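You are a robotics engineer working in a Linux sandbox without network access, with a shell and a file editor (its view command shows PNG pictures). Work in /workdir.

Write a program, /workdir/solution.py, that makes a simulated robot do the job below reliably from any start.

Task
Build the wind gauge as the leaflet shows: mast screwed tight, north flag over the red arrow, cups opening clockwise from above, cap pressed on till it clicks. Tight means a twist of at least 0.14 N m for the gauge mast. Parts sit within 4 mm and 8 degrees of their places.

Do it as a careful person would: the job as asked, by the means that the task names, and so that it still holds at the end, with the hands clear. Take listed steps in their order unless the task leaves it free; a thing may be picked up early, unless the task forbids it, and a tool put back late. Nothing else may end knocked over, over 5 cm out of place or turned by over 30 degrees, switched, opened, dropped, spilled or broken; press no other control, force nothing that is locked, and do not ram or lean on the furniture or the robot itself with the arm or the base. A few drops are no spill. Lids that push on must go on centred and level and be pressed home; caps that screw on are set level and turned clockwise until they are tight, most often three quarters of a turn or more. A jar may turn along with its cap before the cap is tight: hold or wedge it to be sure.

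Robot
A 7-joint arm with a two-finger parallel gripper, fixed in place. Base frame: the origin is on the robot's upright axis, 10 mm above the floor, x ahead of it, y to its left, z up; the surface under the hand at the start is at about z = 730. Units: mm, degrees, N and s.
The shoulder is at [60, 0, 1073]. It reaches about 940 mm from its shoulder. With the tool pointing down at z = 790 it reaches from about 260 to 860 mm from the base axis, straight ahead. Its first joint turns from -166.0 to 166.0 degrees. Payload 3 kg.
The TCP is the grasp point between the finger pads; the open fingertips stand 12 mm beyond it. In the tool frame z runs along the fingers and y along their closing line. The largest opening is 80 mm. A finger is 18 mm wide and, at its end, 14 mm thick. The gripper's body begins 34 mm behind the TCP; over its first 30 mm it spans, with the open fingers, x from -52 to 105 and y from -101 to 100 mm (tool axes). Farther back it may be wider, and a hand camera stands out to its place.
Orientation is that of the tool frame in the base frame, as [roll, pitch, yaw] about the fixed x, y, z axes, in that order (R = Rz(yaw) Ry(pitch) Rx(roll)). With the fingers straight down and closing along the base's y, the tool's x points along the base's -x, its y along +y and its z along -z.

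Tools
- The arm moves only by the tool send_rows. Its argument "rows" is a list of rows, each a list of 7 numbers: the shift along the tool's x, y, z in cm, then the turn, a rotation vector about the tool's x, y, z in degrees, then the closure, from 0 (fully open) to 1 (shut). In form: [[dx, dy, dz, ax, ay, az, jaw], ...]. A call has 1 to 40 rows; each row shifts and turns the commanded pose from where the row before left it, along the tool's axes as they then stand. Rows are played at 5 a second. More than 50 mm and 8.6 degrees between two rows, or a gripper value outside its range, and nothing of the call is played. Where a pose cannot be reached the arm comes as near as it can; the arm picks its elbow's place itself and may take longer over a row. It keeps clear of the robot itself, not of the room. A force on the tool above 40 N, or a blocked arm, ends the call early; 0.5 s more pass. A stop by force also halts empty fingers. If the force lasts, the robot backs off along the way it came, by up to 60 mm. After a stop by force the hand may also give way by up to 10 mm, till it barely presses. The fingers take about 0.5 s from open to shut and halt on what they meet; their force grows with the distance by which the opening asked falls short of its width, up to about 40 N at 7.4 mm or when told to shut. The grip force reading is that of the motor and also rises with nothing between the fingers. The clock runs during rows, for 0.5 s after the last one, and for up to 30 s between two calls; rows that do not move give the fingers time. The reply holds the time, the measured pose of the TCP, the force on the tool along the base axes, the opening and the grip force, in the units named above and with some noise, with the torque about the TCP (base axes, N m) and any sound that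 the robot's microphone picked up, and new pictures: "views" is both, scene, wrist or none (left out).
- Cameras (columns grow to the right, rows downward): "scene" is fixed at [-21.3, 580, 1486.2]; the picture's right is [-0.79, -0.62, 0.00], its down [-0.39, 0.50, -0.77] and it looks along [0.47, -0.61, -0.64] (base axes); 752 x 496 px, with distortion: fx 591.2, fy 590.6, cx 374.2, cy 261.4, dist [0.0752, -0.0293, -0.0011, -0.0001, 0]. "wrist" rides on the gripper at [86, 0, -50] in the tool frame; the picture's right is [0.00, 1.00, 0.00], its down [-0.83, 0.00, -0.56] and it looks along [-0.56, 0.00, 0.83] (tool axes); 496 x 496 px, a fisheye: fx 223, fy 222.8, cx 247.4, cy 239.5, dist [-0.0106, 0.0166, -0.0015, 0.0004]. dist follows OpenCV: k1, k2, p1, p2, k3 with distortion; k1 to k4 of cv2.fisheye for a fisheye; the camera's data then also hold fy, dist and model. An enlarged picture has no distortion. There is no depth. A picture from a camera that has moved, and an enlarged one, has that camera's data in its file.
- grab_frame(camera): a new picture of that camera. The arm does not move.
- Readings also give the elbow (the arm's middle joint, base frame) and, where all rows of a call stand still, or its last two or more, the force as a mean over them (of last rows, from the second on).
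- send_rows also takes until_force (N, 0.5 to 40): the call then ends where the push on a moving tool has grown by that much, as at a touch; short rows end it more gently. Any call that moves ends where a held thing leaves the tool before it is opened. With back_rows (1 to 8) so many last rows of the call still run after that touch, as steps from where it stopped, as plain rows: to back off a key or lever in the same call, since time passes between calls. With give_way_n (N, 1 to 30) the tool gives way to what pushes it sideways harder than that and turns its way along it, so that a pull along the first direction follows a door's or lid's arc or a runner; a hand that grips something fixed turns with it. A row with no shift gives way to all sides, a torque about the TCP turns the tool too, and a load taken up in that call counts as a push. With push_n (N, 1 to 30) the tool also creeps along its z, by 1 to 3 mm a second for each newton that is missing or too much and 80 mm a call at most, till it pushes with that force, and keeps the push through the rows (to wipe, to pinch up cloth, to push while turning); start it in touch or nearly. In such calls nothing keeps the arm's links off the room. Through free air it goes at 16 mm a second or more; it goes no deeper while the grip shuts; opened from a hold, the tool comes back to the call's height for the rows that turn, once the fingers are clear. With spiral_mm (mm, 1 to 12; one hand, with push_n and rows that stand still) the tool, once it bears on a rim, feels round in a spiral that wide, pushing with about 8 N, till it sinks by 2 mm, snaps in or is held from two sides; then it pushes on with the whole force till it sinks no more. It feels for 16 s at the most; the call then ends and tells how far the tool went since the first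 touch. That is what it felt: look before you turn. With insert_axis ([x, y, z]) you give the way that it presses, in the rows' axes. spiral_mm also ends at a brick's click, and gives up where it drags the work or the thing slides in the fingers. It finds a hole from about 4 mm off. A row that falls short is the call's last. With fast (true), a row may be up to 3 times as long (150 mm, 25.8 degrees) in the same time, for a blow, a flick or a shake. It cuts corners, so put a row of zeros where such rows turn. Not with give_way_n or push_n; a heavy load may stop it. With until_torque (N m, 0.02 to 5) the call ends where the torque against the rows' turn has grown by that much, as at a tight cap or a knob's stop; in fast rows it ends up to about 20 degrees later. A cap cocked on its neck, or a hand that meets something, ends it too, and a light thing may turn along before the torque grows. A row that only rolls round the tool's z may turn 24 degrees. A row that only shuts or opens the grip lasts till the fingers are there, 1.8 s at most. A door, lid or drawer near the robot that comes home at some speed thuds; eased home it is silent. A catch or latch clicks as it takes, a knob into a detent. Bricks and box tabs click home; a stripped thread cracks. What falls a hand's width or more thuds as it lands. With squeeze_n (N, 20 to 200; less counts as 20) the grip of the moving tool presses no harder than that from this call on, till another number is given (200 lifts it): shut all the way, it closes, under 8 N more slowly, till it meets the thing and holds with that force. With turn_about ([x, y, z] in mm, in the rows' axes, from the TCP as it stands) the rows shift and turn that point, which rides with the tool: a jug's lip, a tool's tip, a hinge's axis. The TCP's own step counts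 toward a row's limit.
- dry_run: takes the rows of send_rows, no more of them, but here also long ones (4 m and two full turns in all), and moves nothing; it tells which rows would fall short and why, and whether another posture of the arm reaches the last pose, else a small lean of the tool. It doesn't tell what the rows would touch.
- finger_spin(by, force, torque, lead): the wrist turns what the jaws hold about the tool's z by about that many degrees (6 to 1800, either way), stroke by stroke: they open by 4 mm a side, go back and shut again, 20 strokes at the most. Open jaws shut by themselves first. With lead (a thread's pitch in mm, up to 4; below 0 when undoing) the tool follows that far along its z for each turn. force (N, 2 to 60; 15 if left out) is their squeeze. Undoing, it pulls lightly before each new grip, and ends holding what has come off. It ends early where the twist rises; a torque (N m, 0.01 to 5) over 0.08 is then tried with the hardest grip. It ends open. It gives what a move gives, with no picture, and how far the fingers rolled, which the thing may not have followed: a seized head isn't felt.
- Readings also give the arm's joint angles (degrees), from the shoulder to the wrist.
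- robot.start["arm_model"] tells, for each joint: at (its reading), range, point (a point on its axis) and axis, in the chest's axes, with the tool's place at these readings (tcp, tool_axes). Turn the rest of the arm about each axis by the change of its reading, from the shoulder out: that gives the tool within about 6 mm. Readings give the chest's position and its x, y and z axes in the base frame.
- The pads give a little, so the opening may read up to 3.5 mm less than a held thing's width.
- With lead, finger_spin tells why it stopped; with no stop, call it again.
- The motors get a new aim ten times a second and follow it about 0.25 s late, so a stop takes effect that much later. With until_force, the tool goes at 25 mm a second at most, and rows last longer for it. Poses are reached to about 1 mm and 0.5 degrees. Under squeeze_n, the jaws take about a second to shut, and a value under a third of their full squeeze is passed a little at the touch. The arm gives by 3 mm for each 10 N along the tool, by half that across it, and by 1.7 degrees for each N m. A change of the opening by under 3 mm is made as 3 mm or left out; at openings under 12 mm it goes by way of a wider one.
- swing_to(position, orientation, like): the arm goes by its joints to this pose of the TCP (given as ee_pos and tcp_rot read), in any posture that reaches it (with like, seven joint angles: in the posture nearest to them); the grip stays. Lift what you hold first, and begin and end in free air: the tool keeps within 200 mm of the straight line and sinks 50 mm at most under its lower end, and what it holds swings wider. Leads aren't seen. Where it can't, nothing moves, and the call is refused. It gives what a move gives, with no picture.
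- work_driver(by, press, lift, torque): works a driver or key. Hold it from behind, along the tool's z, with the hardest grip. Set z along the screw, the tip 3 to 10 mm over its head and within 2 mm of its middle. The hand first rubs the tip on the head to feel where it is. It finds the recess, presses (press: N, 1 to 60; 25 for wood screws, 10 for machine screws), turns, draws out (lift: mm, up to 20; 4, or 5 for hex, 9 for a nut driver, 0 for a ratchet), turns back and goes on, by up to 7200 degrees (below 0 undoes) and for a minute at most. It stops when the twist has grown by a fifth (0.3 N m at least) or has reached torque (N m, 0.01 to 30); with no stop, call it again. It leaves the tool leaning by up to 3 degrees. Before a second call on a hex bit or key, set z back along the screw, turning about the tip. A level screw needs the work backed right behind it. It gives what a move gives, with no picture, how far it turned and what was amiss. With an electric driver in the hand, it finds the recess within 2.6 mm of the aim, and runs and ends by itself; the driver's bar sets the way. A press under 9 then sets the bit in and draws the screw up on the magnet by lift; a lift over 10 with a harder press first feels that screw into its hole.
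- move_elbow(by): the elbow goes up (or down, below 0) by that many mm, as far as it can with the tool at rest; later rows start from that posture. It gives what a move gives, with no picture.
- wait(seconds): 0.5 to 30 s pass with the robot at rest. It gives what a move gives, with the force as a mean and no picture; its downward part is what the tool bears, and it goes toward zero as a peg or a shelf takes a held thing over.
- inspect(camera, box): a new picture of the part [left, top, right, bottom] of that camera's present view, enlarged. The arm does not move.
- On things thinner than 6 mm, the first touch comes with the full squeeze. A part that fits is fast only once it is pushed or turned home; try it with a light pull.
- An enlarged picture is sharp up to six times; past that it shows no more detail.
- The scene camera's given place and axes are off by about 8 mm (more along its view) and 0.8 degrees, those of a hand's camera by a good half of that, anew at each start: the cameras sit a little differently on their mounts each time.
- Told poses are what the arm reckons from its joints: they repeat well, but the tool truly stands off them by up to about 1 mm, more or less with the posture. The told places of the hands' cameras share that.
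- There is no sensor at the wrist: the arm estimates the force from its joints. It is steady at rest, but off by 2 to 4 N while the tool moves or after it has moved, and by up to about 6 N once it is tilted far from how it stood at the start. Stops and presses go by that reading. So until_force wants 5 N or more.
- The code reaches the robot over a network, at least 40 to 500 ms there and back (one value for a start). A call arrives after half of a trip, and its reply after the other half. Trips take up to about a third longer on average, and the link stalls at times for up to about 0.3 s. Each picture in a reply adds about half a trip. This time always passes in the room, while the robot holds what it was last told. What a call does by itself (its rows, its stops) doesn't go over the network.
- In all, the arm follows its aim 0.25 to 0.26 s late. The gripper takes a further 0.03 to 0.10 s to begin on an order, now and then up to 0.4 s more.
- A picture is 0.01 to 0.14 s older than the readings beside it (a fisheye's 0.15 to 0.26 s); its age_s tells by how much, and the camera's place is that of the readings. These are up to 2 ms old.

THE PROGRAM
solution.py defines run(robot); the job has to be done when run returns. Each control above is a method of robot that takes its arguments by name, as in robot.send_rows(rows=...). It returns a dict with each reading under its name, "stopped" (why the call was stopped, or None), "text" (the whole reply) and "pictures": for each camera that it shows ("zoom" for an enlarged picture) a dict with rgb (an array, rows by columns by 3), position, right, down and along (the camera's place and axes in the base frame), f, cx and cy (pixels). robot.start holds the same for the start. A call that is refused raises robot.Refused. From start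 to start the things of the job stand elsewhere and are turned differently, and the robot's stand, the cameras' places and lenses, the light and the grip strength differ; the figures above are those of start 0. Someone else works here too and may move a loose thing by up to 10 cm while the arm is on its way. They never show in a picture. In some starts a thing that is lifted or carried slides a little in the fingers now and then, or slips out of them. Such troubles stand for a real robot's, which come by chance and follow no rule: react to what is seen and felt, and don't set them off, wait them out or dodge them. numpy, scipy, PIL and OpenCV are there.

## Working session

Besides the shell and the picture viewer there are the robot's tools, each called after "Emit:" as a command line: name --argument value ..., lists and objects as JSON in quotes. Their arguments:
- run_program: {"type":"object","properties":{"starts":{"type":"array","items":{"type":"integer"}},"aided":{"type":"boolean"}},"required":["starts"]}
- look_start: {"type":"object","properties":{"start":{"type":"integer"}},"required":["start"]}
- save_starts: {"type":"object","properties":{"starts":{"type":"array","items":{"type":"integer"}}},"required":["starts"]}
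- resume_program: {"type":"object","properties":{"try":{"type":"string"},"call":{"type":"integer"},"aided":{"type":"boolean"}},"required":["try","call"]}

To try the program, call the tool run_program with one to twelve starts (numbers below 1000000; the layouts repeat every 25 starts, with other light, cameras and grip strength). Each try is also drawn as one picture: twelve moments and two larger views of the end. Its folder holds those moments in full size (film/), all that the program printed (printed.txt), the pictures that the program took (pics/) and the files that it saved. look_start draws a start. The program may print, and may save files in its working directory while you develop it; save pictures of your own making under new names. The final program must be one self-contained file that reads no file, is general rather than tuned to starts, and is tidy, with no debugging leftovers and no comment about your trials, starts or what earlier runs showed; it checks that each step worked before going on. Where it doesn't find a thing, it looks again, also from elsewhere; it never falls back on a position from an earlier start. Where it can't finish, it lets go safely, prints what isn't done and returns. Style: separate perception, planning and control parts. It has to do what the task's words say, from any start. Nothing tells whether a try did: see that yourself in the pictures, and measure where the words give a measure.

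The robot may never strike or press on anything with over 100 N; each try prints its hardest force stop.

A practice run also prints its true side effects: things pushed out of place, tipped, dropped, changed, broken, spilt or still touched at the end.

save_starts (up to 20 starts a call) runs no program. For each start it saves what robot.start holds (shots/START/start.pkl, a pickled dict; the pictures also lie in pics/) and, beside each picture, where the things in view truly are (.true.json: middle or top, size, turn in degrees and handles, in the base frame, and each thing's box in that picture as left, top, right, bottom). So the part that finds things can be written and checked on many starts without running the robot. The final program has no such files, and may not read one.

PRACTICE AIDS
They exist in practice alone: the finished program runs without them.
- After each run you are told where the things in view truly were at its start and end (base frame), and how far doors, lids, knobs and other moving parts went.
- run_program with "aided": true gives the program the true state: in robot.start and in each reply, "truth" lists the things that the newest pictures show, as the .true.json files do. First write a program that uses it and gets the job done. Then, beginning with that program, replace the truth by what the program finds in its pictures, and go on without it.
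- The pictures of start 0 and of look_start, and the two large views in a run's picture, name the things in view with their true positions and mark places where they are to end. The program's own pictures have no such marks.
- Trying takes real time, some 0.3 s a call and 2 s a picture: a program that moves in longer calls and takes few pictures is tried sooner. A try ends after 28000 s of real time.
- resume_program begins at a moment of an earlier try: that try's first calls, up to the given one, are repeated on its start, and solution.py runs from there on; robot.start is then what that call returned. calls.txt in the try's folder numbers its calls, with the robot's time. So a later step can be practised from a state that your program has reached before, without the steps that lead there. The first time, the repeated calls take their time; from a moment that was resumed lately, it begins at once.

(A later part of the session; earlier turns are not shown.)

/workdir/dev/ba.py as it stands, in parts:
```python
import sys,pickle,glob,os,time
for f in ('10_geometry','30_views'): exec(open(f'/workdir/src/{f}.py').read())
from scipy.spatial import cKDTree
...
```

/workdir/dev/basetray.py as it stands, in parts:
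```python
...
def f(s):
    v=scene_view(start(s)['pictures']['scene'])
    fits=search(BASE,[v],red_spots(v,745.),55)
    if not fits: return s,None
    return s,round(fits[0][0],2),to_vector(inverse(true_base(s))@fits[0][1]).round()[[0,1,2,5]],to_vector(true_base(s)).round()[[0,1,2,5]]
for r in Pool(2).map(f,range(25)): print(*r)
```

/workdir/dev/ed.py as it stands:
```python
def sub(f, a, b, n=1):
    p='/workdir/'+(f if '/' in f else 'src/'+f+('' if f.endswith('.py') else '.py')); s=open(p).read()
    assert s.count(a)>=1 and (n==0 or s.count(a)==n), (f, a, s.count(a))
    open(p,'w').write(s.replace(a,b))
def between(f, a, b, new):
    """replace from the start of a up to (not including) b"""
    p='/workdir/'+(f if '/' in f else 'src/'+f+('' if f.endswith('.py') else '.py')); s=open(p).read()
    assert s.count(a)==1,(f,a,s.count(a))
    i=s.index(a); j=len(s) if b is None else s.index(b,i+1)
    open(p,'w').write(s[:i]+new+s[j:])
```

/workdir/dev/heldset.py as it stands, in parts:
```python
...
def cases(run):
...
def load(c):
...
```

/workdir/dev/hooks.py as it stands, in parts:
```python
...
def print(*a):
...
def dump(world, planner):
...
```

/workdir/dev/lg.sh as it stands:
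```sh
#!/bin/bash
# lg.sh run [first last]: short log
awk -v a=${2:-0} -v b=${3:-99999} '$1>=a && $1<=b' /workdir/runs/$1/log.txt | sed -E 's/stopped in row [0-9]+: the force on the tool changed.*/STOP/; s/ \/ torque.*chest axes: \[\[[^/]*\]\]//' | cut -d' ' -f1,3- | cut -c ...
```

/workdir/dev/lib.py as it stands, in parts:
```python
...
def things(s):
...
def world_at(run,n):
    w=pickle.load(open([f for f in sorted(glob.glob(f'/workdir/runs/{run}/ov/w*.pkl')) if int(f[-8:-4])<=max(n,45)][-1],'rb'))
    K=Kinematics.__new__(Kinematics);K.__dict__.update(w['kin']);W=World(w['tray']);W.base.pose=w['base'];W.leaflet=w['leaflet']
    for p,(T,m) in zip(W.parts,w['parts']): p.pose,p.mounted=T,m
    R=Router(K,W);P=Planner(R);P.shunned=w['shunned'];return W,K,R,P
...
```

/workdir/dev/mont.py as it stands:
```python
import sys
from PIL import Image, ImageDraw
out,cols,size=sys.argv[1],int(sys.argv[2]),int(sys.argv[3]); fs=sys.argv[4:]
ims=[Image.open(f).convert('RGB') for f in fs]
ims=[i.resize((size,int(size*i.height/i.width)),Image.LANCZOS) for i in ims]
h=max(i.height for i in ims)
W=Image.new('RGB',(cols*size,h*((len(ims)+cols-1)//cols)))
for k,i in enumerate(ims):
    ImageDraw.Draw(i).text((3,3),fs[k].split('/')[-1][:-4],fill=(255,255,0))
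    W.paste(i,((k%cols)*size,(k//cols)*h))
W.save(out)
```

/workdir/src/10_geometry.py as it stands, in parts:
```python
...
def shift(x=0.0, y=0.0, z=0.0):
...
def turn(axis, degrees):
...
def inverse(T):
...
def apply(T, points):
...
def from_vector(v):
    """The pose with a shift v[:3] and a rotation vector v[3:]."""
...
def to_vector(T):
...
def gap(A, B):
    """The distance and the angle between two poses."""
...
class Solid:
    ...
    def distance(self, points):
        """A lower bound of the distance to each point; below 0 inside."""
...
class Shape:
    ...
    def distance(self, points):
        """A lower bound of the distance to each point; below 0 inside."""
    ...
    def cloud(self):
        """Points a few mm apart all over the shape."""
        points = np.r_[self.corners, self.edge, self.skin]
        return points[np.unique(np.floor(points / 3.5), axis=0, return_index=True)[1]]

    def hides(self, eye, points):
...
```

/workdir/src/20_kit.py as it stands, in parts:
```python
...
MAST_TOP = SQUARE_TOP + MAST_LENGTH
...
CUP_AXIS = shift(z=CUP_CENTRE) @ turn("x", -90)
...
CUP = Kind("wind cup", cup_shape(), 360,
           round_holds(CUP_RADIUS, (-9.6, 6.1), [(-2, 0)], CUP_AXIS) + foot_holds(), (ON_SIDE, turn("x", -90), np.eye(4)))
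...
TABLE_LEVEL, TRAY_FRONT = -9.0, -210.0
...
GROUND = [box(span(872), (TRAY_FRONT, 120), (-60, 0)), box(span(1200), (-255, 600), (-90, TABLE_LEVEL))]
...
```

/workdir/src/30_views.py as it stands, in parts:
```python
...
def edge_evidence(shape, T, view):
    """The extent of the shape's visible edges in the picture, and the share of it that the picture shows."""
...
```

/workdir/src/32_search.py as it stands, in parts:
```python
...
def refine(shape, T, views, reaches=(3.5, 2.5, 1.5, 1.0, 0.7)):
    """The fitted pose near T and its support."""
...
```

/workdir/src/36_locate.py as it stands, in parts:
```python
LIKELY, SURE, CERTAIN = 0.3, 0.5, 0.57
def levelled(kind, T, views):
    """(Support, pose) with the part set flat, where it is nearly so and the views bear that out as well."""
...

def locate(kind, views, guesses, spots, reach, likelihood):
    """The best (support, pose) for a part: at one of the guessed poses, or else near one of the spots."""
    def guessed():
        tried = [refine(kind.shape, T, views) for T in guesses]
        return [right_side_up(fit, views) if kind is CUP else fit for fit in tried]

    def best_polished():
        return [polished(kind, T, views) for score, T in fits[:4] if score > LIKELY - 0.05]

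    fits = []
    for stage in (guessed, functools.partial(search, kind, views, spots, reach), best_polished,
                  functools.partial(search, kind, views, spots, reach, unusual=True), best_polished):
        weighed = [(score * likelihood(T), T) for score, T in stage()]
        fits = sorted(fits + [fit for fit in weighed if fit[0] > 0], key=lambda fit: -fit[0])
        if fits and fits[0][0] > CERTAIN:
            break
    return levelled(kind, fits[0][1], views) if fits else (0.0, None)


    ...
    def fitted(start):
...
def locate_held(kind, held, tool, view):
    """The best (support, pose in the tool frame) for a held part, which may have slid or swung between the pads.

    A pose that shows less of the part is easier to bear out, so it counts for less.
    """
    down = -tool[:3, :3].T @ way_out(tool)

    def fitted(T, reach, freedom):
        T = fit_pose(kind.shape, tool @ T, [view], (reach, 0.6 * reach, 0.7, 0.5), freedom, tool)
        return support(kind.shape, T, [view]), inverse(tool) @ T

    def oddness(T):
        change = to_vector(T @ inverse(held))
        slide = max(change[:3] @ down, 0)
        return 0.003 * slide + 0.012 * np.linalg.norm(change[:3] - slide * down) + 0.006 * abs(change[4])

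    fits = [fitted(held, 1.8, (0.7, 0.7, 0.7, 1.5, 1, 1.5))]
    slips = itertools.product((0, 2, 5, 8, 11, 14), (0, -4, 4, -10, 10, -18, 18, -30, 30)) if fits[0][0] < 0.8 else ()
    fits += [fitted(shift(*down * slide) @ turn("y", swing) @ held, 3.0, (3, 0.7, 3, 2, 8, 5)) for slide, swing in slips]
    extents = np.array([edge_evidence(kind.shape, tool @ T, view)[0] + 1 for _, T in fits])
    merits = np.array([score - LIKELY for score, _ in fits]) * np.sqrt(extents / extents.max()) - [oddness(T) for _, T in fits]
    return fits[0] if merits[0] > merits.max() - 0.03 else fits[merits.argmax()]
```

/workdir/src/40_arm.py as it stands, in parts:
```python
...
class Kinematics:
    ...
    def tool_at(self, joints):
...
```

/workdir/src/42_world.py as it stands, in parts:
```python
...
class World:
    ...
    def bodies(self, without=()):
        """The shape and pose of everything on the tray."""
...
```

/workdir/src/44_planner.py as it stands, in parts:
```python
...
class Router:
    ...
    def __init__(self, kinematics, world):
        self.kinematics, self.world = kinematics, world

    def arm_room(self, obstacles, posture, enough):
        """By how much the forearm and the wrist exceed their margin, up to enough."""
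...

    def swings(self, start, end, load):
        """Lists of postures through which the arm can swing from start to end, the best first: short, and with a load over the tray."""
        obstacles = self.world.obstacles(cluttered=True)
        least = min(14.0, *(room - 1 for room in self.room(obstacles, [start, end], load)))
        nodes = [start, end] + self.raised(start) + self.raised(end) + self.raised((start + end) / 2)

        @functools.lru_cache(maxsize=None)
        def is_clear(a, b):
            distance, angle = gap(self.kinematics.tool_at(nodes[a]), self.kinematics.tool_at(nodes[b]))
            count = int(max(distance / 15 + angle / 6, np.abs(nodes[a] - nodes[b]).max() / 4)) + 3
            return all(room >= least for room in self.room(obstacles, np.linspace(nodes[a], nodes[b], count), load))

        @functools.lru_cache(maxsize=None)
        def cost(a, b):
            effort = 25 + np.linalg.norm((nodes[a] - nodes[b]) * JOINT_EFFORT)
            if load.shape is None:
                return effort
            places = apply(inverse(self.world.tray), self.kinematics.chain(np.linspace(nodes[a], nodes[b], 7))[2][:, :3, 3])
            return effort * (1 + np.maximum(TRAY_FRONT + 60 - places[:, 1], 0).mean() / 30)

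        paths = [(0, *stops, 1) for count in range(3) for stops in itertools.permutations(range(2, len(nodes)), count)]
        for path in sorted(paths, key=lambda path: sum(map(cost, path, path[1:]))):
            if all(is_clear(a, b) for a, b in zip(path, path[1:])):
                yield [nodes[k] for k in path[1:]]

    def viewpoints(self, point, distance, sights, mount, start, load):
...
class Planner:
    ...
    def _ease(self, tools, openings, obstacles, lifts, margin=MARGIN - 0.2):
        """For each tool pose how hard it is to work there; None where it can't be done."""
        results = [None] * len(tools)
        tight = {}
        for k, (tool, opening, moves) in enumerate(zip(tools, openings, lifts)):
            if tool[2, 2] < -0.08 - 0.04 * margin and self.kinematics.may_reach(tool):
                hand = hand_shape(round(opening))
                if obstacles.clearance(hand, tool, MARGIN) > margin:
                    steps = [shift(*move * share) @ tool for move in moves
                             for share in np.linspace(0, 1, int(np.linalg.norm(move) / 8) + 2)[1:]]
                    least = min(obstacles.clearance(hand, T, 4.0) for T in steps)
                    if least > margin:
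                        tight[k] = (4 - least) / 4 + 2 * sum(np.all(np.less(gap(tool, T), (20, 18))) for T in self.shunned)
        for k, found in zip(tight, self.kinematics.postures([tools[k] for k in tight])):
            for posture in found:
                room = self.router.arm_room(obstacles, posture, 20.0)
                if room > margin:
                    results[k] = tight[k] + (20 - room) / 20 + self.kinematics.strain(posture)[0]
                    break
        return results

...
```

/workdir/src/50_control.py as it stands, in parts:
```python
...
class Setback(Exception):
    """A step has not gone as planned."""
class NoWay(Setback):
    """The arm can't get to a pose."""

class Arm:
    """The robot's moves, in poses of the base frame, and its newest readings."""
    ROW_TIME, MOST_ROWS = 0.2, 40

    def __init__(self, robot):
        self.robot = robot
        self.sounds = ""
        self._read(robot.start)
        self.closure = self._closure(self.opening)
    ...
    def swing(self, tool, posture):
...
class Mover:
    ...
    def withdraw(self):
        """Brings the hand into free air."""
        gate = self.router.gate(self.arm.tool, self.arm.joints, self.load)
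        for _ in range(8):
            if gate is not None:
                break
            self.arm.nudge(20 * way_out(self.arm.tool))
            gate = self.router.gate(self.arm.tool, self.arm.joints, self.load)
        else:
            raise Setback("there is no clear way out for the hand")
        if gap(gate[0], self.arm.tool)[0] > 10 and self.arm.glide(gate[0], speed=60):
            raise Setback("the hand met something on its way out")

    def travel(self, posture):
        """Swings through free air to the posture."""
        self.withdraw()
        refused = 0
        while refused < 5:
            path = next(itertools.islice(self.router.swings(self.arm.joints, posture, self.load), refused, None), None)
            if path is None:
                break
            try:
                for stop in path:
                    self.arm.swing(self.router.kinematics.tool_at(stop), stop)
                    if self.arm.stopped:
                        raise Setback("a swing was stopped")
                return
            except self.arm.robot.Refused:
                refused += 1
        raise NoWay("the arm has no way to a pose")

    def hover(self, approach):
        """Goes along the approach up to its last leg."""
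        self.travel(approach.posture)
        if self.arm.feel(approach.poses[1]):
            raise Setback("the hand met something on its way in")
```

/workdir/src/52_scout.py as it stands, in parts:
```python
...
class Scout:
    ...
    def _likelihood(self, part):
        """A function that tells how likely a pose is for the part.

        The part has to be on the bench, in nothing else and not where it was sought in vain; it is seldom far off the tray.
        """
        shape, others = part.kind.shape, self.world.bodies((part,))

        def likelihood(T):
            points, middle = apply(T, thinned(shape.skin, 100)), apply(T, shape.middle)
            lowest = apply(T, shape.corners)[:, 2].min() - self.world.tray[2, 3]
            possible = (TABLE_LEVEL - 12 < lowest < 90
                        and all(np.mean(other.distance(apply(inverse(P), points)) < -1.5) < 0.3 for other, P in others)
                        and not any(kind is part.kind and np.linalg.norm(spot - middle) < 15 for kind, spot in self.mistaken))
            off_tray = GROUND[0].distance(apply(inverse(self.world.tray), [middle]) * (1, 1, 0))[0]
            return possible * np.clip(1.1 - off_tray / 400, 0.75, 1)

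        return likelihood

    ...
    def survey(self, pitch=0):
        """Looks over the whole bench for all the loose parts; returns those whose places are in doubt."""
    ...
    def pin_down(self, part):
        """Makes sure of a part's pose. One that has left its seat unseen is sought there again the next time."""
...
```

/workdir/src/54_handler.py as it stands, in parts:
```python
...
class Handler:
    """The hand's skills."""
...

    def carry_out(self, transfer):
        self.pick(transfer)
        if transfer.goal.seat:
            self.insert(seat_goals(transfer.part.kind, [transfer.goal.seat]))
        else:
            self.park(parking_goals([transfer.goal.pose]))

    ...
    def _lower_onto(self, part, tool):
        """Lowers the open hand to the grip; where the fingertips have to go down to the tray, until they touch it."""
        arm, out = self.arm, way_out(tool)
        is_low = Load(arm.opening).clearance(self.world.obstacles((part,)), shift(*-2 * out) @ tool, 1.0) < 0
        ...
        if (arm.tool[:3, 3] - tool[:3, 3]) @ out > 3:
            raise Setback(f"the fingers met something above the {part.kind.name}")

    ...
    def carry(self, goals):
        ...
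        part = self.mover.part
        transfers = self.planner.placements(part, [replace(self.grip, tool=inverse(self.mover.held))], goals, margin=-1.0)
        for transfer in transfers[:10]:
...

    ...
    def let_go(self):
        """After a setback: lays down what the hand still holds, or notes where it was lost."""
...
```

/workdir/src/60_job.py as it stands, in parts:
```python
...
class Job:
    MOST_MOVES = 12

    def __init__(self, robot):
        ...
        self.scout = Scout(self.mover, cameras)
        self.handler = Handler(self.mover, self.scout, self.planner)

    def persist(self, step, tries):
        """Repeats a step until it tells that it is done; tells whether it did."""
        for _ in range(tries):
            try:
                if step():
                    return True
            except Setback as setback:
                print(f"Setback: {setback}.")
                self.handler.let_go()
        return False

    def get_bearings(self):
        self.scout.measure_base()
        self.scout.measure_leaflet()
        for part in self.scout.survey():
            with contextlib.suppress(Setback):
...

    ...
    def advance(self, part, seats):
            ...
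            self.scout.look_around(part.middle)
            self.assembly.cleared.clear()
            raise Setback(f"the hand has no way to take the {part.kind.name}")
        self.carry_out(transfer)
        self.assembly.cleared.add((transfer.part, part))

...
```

```bash
cd /workdir && cat >> dev/lib.py <<'EOF'
for _c in (Seat,Part,Kind,Hold,Grip,Goal,Transfer): _c.__repr__=lambda s:'<%s>'%type(s).__name__
EOF
cat > /tmp/e.py <<'EOF'
exec(open('/workdir/dev/ed.py').read())
sub('10_geometry','''        points = np.r_[self.corners, self.edge, self.skin]
        return points[np.unique(np.floor(points / 3.5), axis=0, return_index=True)[1]]''','''        points = np.r_[self.corners, self.edge, self.skin]
        points = points[np.argsort(-np.linalg.norm(points - self.middle, axis=1))]
        return points[np.unique(np.floor(points / 3.5), axis=0, return_index=True)[1]]''')
sub('10_geometry','"""Points a few mm apart all over the shape."""','"""Points a few mm apart all over the shape, the outermost among them."""')
sub('44_planner','''        self.kinematics, self.world = kinematics, world
''','''        self.kinematics, self.world = kinematics, world
        self.refused = []
''')
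sub('44_planner','''    def swings(self, start, end, load):
        """Lists of postures through which the arm can swing from start to end, the best first: short, and with a load over the tray."""''',
'''    def swings(self, start, end, load):
        """The postures through which the arm best swings from start to end, or None. A load is kept over the tray."""''')
sub('44_planner','''        def is_clear(a, b):
''','''        def is_clear(a, b):
            if any(np.abs(nodes[a] - first).max() < 6 and np.abs(nodes[b] - last).max() < 15 for first, last in self.refused):
                return False
''')
sub('44_planner','''                yield [nodes[k] for k in path[1:]]
''','''                return [nodes[k] for k in path[1:]]
        return None
''')
between('50_control','''        refused = 0
''','''        raise NoWay("the arm has no way to a pose")''','''        for _ in range(8):
            path = self.router.swings(self.arm.joints, posture, self.load)
            if path is None:
                break
            try:
                for stop in path:
                    self.arm.swing(self.router.kinematics.tool_at(stop), stop)
                    if self.arm.stopped:
                        raise Setback("a swing was stopped")
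                return
            except self.arm.robot.Refused:
                self.router.refused.append((self.arm.joints, stop))
''')
sub('44_planner','''                    if least > margin:
                        tight[k] = (4 - least) / 4 + 2 * sum(np.all(np.less(gap(tool, T), (20, 18))) for T in self.shunned)''',
'''                    setbacks = sum(np.all(np.less(gap(tool, T), (25, 22))) for T in self.shunned)
                    if least > margin and setbacks < 3:
                        tight[k] = (4 - least) / 3 + 2 * setbacks''')
sub('54_handler','margin=-1.0)','margin=-2.2)')
sub('52_scout','''        The part has to be on the bench, in nothing else and not where it was sought in vain; it is seldom far off the tray.
''','''        The part has to be on the bench, in nothing else and not where it was sought in vain.
        It is seldom far off the tray, and it seldom hovers or stands on edge with nothing to prop it.
''')
between('52_scout','''            possible = (TABLE_LEVEL''','''        return likelihood''','''            gaps = np.array([other.distance(apply(inverse(P), points)) for other, P in others])
            possible = (TABLE_LEVEL - 12 < lowest < MAST_TOP and np.mean(gaps < -1.5, axis=1).max() < 0.3
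                        and not any(kind is part.kind and np.linalg.norm(spot - middle) < 15 for kind, spot in self.mistaken))
            is_odd = gaps.min() > 3 and (lowest > 8 or part.kind.has_tenon and abs(T[2, 1]) < 0.4)
            off_tray = GROUND[0].distance(apply(inverse(self.world.tray), [middle]) * (1, 1, 0))[0]
            return possible * (0.65 if is_odd else 1) * np.clip(1.1 - off_tray / 400, 0.75, 1)

''')
sub('60_job','''        for _ in range(tries):
            try:
                if step():
                    return True
            except Setback as setback:
                print(f"Setback: {setback}.")
                self.handler.let_go()
        return False
''','''        for _ in range(tries):
            try:
                if self.knocks >= 3:
                    self.knocks = 0
                    self.take_stock(pitch=25)
                if step():
                    return True
            except Setback as setback:
                print(f"Setback: {setback}.")
                self.knocks += isinstance(setback, Knock)
                self.handler.let_go()
        return False
''')
sub('60_job','''        """Repeats a step until it tells that it is done; tells whether it did."""''','''        """Repeats a step until it tells that it is done; tells whether it did. Knocks hint at a thing that was overlooked."""''')
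sub('60_job','''        self.handler = Handler(self.mover, self.scout, self.planner)
''','''        self.handler = Handler(self.mover, self.scout, self.planner)
        self.knocks = 0
''')
between('60_job','''        for part in self.scout.survey():''','''    def carry_out(''','''        self.take_stock()
        dump(self.world, self.planner)  # dev
        return True

    def take_stock(self, pitch=0):
        for part in self.scout.survey(pitch):
            with contextlib.suppress(Setback):
                self.scout.pin_down(part)

''')
sub('60_job','''            self.assembly.cleared.clear()
''','''            self.assembly.cleared.clear()
            self.planner.shunned.clear()
''')
sub('60_job','MOST_MOVES = 12','MOST_MOVES = 16')
sub('50_control','''class Arm:''','''class Knock(Setback):
    """The hand has met something where nothing should be."""


class Arm:''')
sub('50_control','raise Setback("the hand met something on its way in")','raise Knock("the hand met something on its way in")')
sub('54_handler','raise Setback(f"the fingers met something','raise Knock(f"the fingers met something')
EOF
python3 /tmp/e.py; time python3 dev/surveytest.py $(cd runs; ls -d 025_start*)
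```

```text
025_start26 [('wind cup', 16)] 42s
025_start28 [('compass cross', 11), ('vane boom', 12), ('gauge mast', 13), ('vane tail', 10), ('vane pointer', 11), ('wind cup', 11), ('wind cup', 11), ('wind cup', 9), ('north flag', 10), ('east flag', 11), ('south flag', 11), ('west flag', 10), ('spacer sleeve', 11), ('mast cap', 11), ('brass bearing', 10)] 55s
025_start33 [('compass cross', 9), ('vane boom', 9), ('vane tail', 9), ('vane pointer', 9), ('wind cup', 230), ('wind cup', 9), ('wind cup', 232), ('north flag', 8), ('east flag', 10), ('south flag', 10), ('west flag', 9), ('spacer sleeve', 9), ('mast cap', 9), ('brass bearing', 9)] 42s
025_start25 [] 179s
025_start36 [] 53s
025_start38 [('compass cross', 10), ('vane boom', 10), ('gauge mast', 8), ('vane tail', 10), ('vane pointer', 11), ('wind cup', 9), ('wind cup', 11), ('wind cup', 10), ('north flag', 10), ('east flag', 9), ('south flag', 11), ('west flag', 10), ('spacer sleeve', 9), ('mast cap', 9), ('brass bearing', 9)] 45s
025_start45 [] 51s
025_start48 [('compass cross', 11), ('vane boom', 9), ('gauge mast', 10), ('vane tail', 8), ('wind cup', 10), ('north flag', 9), ('east flag', 11), ('west flag', 11), ('spacer sleeve', 12), ('mast cap', 10), ('brass bearing', 9)] 48s
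025_start42 [('compass cross', 12), ('vane boom', 13), ('gauge mast', 12), ('vane tail', 13), ('vane pointer', 14), ('wind cup', 14), ('wind cup', 15), ('wind cup', 14), ('north flag', 15), ('east flag', 12), ('south flag', 14), ('west flag', 13), ('spacer sleeve', 13), ('mast cap', 13), ('brass bearing', 14)] 130smultiprocessing.pool.RemoteTraceback: 
"""
Traceback (most recent call last):
  File "/workdir/dev/surveytest.py", line 7, in f
    s=int(run.split('start')[1]);W,K,R,P=world_at(run,0)
                                         ~~~~~~~~^^^^^^^
  File "<string>", line 68, in world_at
IndexError: list index out of range
"""

The above exception was the direct cause of the following exception:

Traceback (most recent call last):
  File "/workdir/dev/surveytest.py", line 21, in <module>
    Pool(2).map(f,sys.argv[1:],1)
    ~~~~~~~~~~~^^^^^^^^^^^^^^^^^^
IndexError: list index out of range

real	5m35.706s
user	11m2.275s
sys	0m0.939s
```

```bash
cd /workdir && grep "stock wind cup" runs/025_start33/log.txt | head -3; python3 - <<'EOF'
exec(open('/workdir/dev/lib.py').read())
print([t['centre'] for t in things(33) if t['name']=='wind cup'])
EOF
sed -i 's/<=max(n,45)\]/<=max(n,60)]/' dev/lib.py; V=cup python3 dev/surveytest.py 025_start33 | cut -c1-100;  dev/lg.sh 025_start27 1325 1430 | grep -E "PLAN|enter|held|carrier|hover|PRINT" | cut -c1-100 | head -24;  dev/lg.sh 025_start48 1075 1179 | grep -E "PLAN|enter|held|carrier|hover|PRINT" | cut -c1-100 | head -20
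```

```text
37 163 stock wind cup 0.80 [396 490 746 89 -12 -12]
37 215 stock wind cup 0.76 [726 151 750 5 -125 -125]
37 265 stock wind cup 0.78 [696 50 743 -64 76 -76]
[[575.0, 325.0, 760.0], [722.0, 45.0, 751.0], [724.0, 177.0, 760.0]]
wind cup 0.84 [405. 487. 746.  88. -22. -22.]
wind cup 0.78 [ 726.  151.  750.    5. -125. -125.]
wind cup 0.77 [403. 498. 737.  53.  78.  78.]
025_start33 [('compass cross', 9), ('vane boom', 9), ('vane tail', 9), ('vane pointer', 9), ('wind c
1331 #198 hover wind cup 0.43 [0 0 -0.3 -0 0.1 0]
1337 #199 held wind cup 0.42 [-0.1 0.1 -0.4 -0 -0 -0] 57.00
1343 #200 held wind cup 0.38 [0.1 -0 0.2 0 0 0] 57.00
1344 #201 carrier three-armed rotor 0.67 [-0 0.2 -0 -0.2 0.2 1.6]
1348 enter [-0.1 0.7 -7.7] [0 1.6 3.9] STOP
1351 #202 held wind cup 0.41 [0.1 -0.1 0.2 0 0 -0] 57.00
1352 #203 carrier three-armed rotor 0.68 [-0.1 -0.5 -0.1 -1.8 -1.1 1.3]
1356 enter [0.5 0.6 -5.4] [-1.4 2.3 4.8] STOP
1359 #204 held wind cup 0.41 [0 -0.1 0.1 0 0 -0] 57.00
1360 #205 carrier three-armed rotor 0.73 [0.1 -0.1 -0.1 -0.7 -0.3 -0.1]
1363 enter [0 0.3 -4.8] [0.2 1.5 4.8] STOP
1366 #206 held wind cup 0.42 [0.1 -0.2 0 0 0 0] 57.00
1367 #207 carrier three-armed rotor 0.67 [0.1 0 -0 -0.2 0 1]
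1371 enter [0.6 0.7 -4.6] [-0.9 2 3.8] STOP
1374 #208 held wind cup 0.41 [-0 0.1 -0.1 -0 -0 -0] 57.00
1375 #209 carrier three-armed rotor 0.73 [0.1 0.1 -0 0.1 0.1 0.5]
1378 enter [-0.2 0.8 -4.4] [-1.7 0.8 5] STOP
1381 #210 held wind cup 0.43 [0.1 -0 0 -0 0 0] 57.00
1382 #211 carrier three-armed rotor 0.68 [0.1 -0.1 -0 -0.2 -0 0.4]
1385 enter [-0.1 0.5 -4.3] [-1.2 1.6 4.8] STOP
1388 #212 held wind cup 0.41 [0 -0.1 0 0 0 0] 57.00
1389 #213 carrier three-armed rotor 0.73 [0.2 0.2 -0.1 0 -0.1 0.4]
1393 enter [0.3 -0.5 -4.2] [-0.8 1.5 4.5] STOP
1396 #214 held wind cup 0.42 [-0 0.2 0.1 -0 0 0] 57.00
1075 PLAN wind cup -> three-armed rotor h6 c2.2 +10>-79 tcp[0 6.5 38.3]
1086 #165 hover wind cup 0.62 [0.5 0 0.7 -0 0.2 -0]
1092 #166 held wind cup 0.60 [-0.2 0.2 -0.2 -0 0 0.1] 57.60
1098 #167 held wind cup 0.42 [0.2 0 0.1 0 -0 0] 56.50
1099 #168 carrier three-armed rotor 0.72 [-0 -0 0.1 0.6 0.5 0.3]
1103 enter [-1 -0.3 -5.3] [-0.6 3.2 1] STOP
1106 #169 held wind cup 0.43 [-0.1 0.1 -0.1 -0 0 0] 56.50
1107 #170 carrier three-armed rotor 0.68 [0 0.1 -0 -0.1 -1.1 -0.3]
1111 enter [0.3 -0.5 -4.1] [-0.6 4 1.3] STOP
1114 #171 held wind cup 0.44 [0.1 0 0.1 0 -0 -0] 56.50
1115 #172 carrier three-armed rotor 0.70 [-0 -0 -0 0.1 -0 -0.2]
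1118 enter [-0.3 -0.3 -4.7] [-0.3 4.1 1] STOP
1121 #173 held wind cup 0.47 [1.2 0.1 -0.5 -0.1 -0.8 1] 56.20
1122 #174 carrier three-armed rotor 0.72 [-0 0.1 0.1 -0 -0.2 1.3]
1126 enter [0.1 -0.1 -4.7] [0 4.4 1.2] STOP
1129 #175 held wind cup 0.47 [0.2 -0.1 0.2 0 -0 0] 56.20
1130 #176 carrier three-armed rotor 0.73 [0 0 -0 -0 -0.3 -0.7]
1134 enter [-0.3 0.7 -4.6] [-0.1 3.4 1] STOP
1137 #177 held wind cup 0.48 [-0.1 -0.1 -0.2 0 0 0] 56.20
1138 #178 carrier three-armed rotor 0.67 [-0.1 0 0 -0 0.4 1.3]
```

```bash
cd /workdir && grep -E "PLAN|examine" runs/025_start27/log.txt | awk '$1>1300 && $1<1700' | cut -c1-100;  python3 dev/mont.py pics/a.png 3 560 runs/025_start27/ov/{196_0,198_0,206_0}.jpg runs/025_start48/ov/{165_0,166_0,171_0}.jpg
```

```text
1320 3116 #196 examine wind cup 0.58
1320 3117 PLAN wind cup -> three-armed rotor h7 c2.2 +50>-42 tcp[0.6 6.7 40.3]
1445 3435 #224 examine wind cup 0.60
1445 3436 PLAN wind cup -> three-armed rotor h8 c2.3 -10>+83 tcp[0.2 4.4 38.3]
1566 3730 #250 examine wind cup 0.70
1566 3731 PLAN wind cup -> three-armed rotor h8 c2.3 +15>-77 tcp[0.4 4.3 38.7]
1627 3854 #262 examine mast cap 0.93
1627 3858 PLAN mast cap -> gauge mast h4 c1.6 +5>+5 tcp[0.1 0.2 18]
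```

View /workdir/pics/a.png

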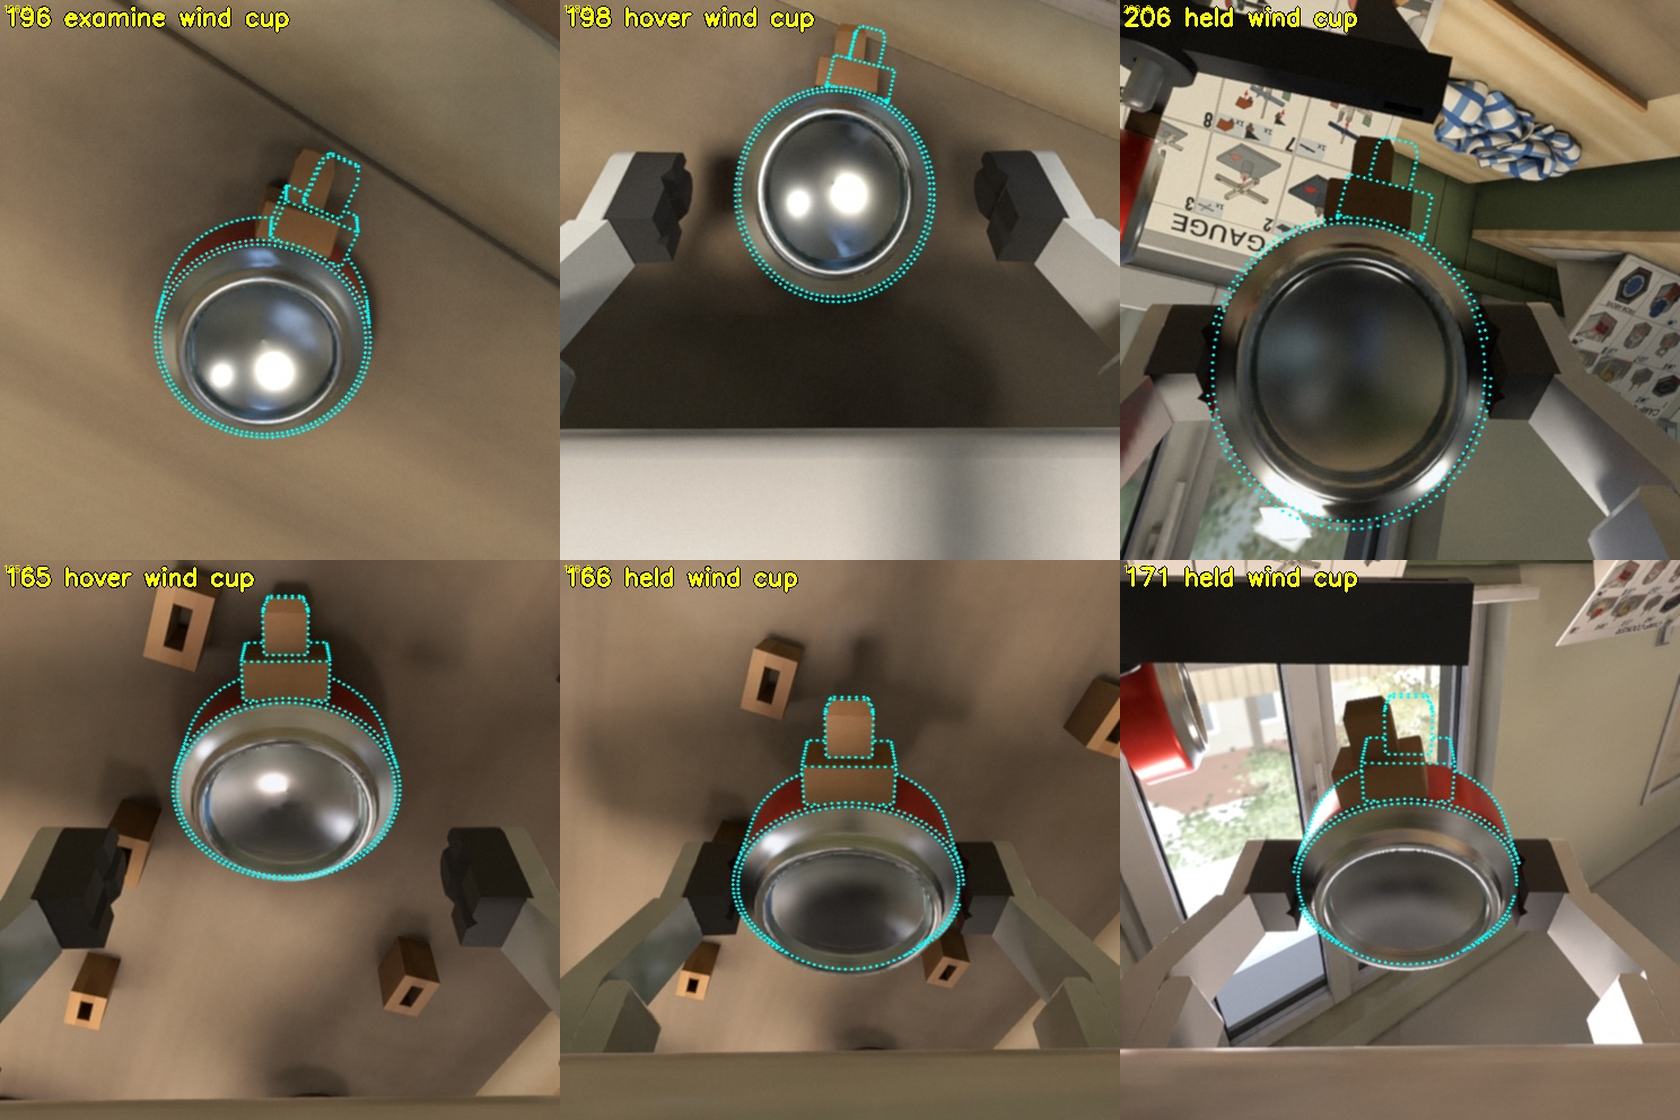

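```bash
cd /workdir && cat > /tmp/e.py <<'EOF'
exec(open('/workdir/dev/ed.py').read())
sub('36_locate','''def locate(kind, views''','''def spins(kind, T):
    """A cup's round body fits at any turn about its axis, so for a cup these turns are tried as well."""
    return [T @ CUP_AXIS @ turn("z", angle) @ inverse(CUP_AXIS) for angle in range(-24, 25, 3)] if kind is CUP else []


def locate(kind, views''')
sub('36_locate','''    return levelled(kind, fits[0][1], views) if fits else (0.0, None)
''','''    if not fits:
        return 0.0, None
    _, T = max((refine(kind.shape, P, views) for P in spins(kind, fits[0][1])), key=lambda fit: fit[0], default=fits[0])
    return levelled(kind, T, views)
''')
between('36_locate','''    fits = [fitted(held, 1.8,''',None,'''    def likeliest():
        extents = np.array([edge_evidence(kind.shape, tool @ T, view)[0] + 1 for _, T in fits])
        merits = np.array([score - LIKELY for score, _ in fits]) * np.sqrt(extents / extents.max()) - [oddness(T) for _, T in fits]
        return fits[0] if merits[0] > merits.max() - 0.03 else fits[merits.argmax()]

    fits = [fitted(held, 1.8, (0.7, 0.7, 0.7, 1.5, 1, 1.5))]
    if fits[0][0] < 0.8:
        slips = itertools.product((0, 2, 5, 8, 11, 14), (0, -4, 4, -10, 10, -18, 18, -30, 30))
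        fits += [fitted(shift(*down * slide) @ turn("y", swing) @ held, 3.0, (3, 0.7, 3, 2, 8, 5)) for slide, swing in slips]
        fits += [fitted(T, 2.0, (1, 0.7, 1, 2, 2, 2)) for T in spins(kind, held) + spins(kind, likeliest()[1])]
    return likeliest()
''')
sub('52_scout','''        shape, others = part.kind.shape, self.world.bodies((part,))
''','''        shape, others = part.kind.shape, self.world.bodies((part,))
        barred = [spot for kind, spot in self.mistaken if kind is part.kind]
        barred += [apply(P, shape.middle) for other, P in others if other is shape]
''')
sub('52_scout','''not any(kind is part.kind and np.linalg.norm(spot - middle) < 15 for kind, spot in self.mistaken))''','''all(np.linalg.norm(spot - middle) > 15 for spot in barred))''')
EOF
python3 /tmp/e.py; cat > dev/heldtest4.py <<'EOF'
exec(open('/workdir/dev/heldset.py').read())
def one(c):
    kind,held,tool,view=load(c);s,T=locate_held(kind,held,tool,view);tip=(0,0,kind.shape.low[2])
    return c,s,to_vector(T@inverse(held)),np.linalg.norm(apply(T,tip)-apply(from_vector(c[3])@held,tip))
if __name__=='__main__':
    cs=[c for r in sorted(glob.glob('/workdir/runs/%s_start*'%sys.argv[1])) for c in cases(os.path.basename(r)) if sys.argv[2] in c[2]]
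    with Pool(2) as p: res=p.map(one,cs,4)
    last=None
    for c,s,d,e in res:
        if e>1.2 and not (last and last[0]==c[0] and c[1]-last[1]<8): print(c[0][-2:],c[1],'%.2f'%s,d.round(1),round(e,1));last=c
    print(len(res),np.percentile([r[1] for r in res],(0,5,25,50)))
EOF
python3 dev/heldtest4.py 025 cup
```

```text
26 147 0.67 [ 0.6 -0.2 -1.1  3.   0.6 17.5] 16.1
26 172 0.72 [-2.2 -0.2  1.4  0.1  0.5  3.2] 2.9
26 185 0.62 [-1.1 -0.2  0.6  0.4 -0.2  0.5] 1.5
27 177 0.63 [-0.7  0.3  0.3 -0.8 -1.6 -0.2] 1.5
27 187 0.72 [-1.1  0.1  0.5  2.8  0.1 18.1] 16.8
27 199 0.55 [ 0.2  0.3 -0.5  5.2 -0.2 -4.4] 6.2
27 208 0.52 [-0.   0.3 -0.1  4.8 -0.2 -4. ] 5.6
27 216 0.52 [-0.   0.2 -0.1  4.9 -0.2 -4. ] 5.6
27 227 0.66 [ -0.2   0.2   0.8  -1.6   0.4 -12.1] 11.1
27 253 0.72 [-1.   0.2 -0.1  0.  -1.   0.7] 1.6
32 148 0.68 [-1.7 -0.2  1.1  2.6 -0.9 18.4] 16.2
33 11 0.63 [ -1.5  -0.8   0.4 -11.4   0.6   8.6] 12.7
36 167 0.64 [-0.3 -0.  -0.3  4.1  0.3 14.5] 13.4
38 232 0.61 [ 1.  -0.8 -2.4  0.4  1.4 -6. ] 4.9
38 241 0.64 [-0.6  0.2 -0.6  9.5  3.2 18. ] 18.8
38 278 0.76 [-0.1 -1.  -0.9 -2.2  1.5  0.3] 1.9
38 287 0.79 [ 0.1 -0.3 -0.  -2.4 -0.6 -0.3] 2.0
45 165 0.74 [ -0.2   0.2  -0.6  -5.8   0.1 -17.1] 16.1
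45 185 0.71 [-0.4  0.2  0.1 -0.9 -2.7  0.9] 2.3
48 167 0.65 [  0.5   0.1  -0.4   1.8  -1.  -10.1] 9.1
48 175 0.63 [  0.1   0.4   0.3   2.4  -0.  -14. ] 12.6
48 183 0.63 [ -0.1   0.4  -0.    2.4   0.  -14.1] 12.7
48 192 0.65 [ 0.1  0.5 -0.   0.4  0.2  6. ] 5.2
149 [0.5  0.51 0.63 0.66]
```

```bash
cd /workdir && for a in "26 147" "27 187" "32 148" "36 167" "45 165" "38 241"; do set -- $a; grep -B3 -A3 "#$2 held" runs/025_start$1/log.txt | cut -d' ' -f3- | cut -c1-42 | tr '\n' ';'; echo; done; python3 dev/mont.py pics/a.png 5 380 runs/025_start26/ov/147_0.jpg runs/025_start27/ov/187_0.jpg runs/025_start32/ov/148_0.jpg runs/025_start45/ov/165_0.jpg runs/025_start38/ov/241_0.jpg
```

```text
#145 measure three-armed rotor 0.92 [0 -0.;#146 hover wind cup 0.54 [0.1 -0 -0.8 -0 0;shut 57.60 58.00 [-0.2 -0.2 0.5 -0 -0.1 -0;#147 held wind cup 0.62 [0.5 -0.2 -1.1 0.2;#148 held wind cup 0.61 [-0.3 -0 -0.4 0 0 ;#149 carrier three-armed rotor 0.82 [-0.2 ;align [0.7 0.6 3.2] 0.65 [1.8 0.9 2];
#185 hover wind cup 0.65 [0.3 0 -0.3 0 0 -;shut 57.40 58.00 [0.1 0.1 0.6 -0.2 -0.1 -0;#186 held wind cup 0.67 [-0 0 0 -0 0.1 0] ;#187 held wind cup 0.63 [-0.2 0.2 -0 -0.1 ;#188 carrier three-armed rotor 0.78 [-0 0.;align [-0.1 -0.1 3.5] 0.28 [-1.3 0.7 0.3];enter [-0.4 0.9 -12.7] [-0.6 1 1.3] None;
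#146 measure three-armed rotor 0.85 [0.4 -;#147 hover wind cup 0.58 [-0.4 0.1 0.7 0 -;shut 56.20 58.00 [0 -0 0.4 0 0.1 0];#148 held wind cup 0.68 [-1.6 -0.2 1.1 -0.;#149 held wind cup 0.64 [0.2 -0 0.1 -0 -0 ;#150 carrier three-armed rotor 0.69 [-0.4 ;align [0.2 -0.1 2.8] 0.24 [1.3 -0.5 0.9];
#165 measure three-armed rotor 0.85 [0.2 -;#166 hover wind cup 0.55 [0 -0 -0.2 -0 -0.;shut 55.80 58.00 [-0.8 0 -2.1 0 0.1 -0.3];#167 held wind cup 0.52 [-0.2 -0.1 -0.4 0 ;#168 held wind cup 0.66 [0 -0.1 0.1 0 -0 -;#169 carrier three-armed rotor 0.75 [-0.4 ;align [0.2 -0.2 2.8] 0.36 [1.4 -2.1 -0.2];
#163 measure three-armed rotor 0.86 [0.2 -;#164 hover wind cup 0.59 [-0.6 0 -1.3 -0 -;shut 55.80 58.00 [-0.3 0.4 0.5 0.1 -0.3 -0;#165 held wind cup 0.65 [-0.2 0.2 -0.5 0 0;#166 held wind cup 0.70 [0 0.1 -0 -0 0.1 0;#167 carrier three-armed rotor 0.86 [0.1 -;align [0.1 0.5 3.4] 0.46 [-1 -1 -2];
#239 measure holder 0.91 [-0 0.3 -0 -0 -0 ;#240 hover wind cup 0.41 [0.8 0 0.2 -0 0.2;shut 55.80 58.00 [0.5 0.1 1.1 -0 -0.2 -0.4;#241 held wind cup 0.57 [-0.5 -0.1 -0.6 0.;#242 held wind cup 0.62 [0.7 -0.2 1.6 -0.2;#243 carrier holder 0.00 [0 0 0 0 0 0];align [-0 0.4 2.8] 0.42 [1 1 1.3];
```

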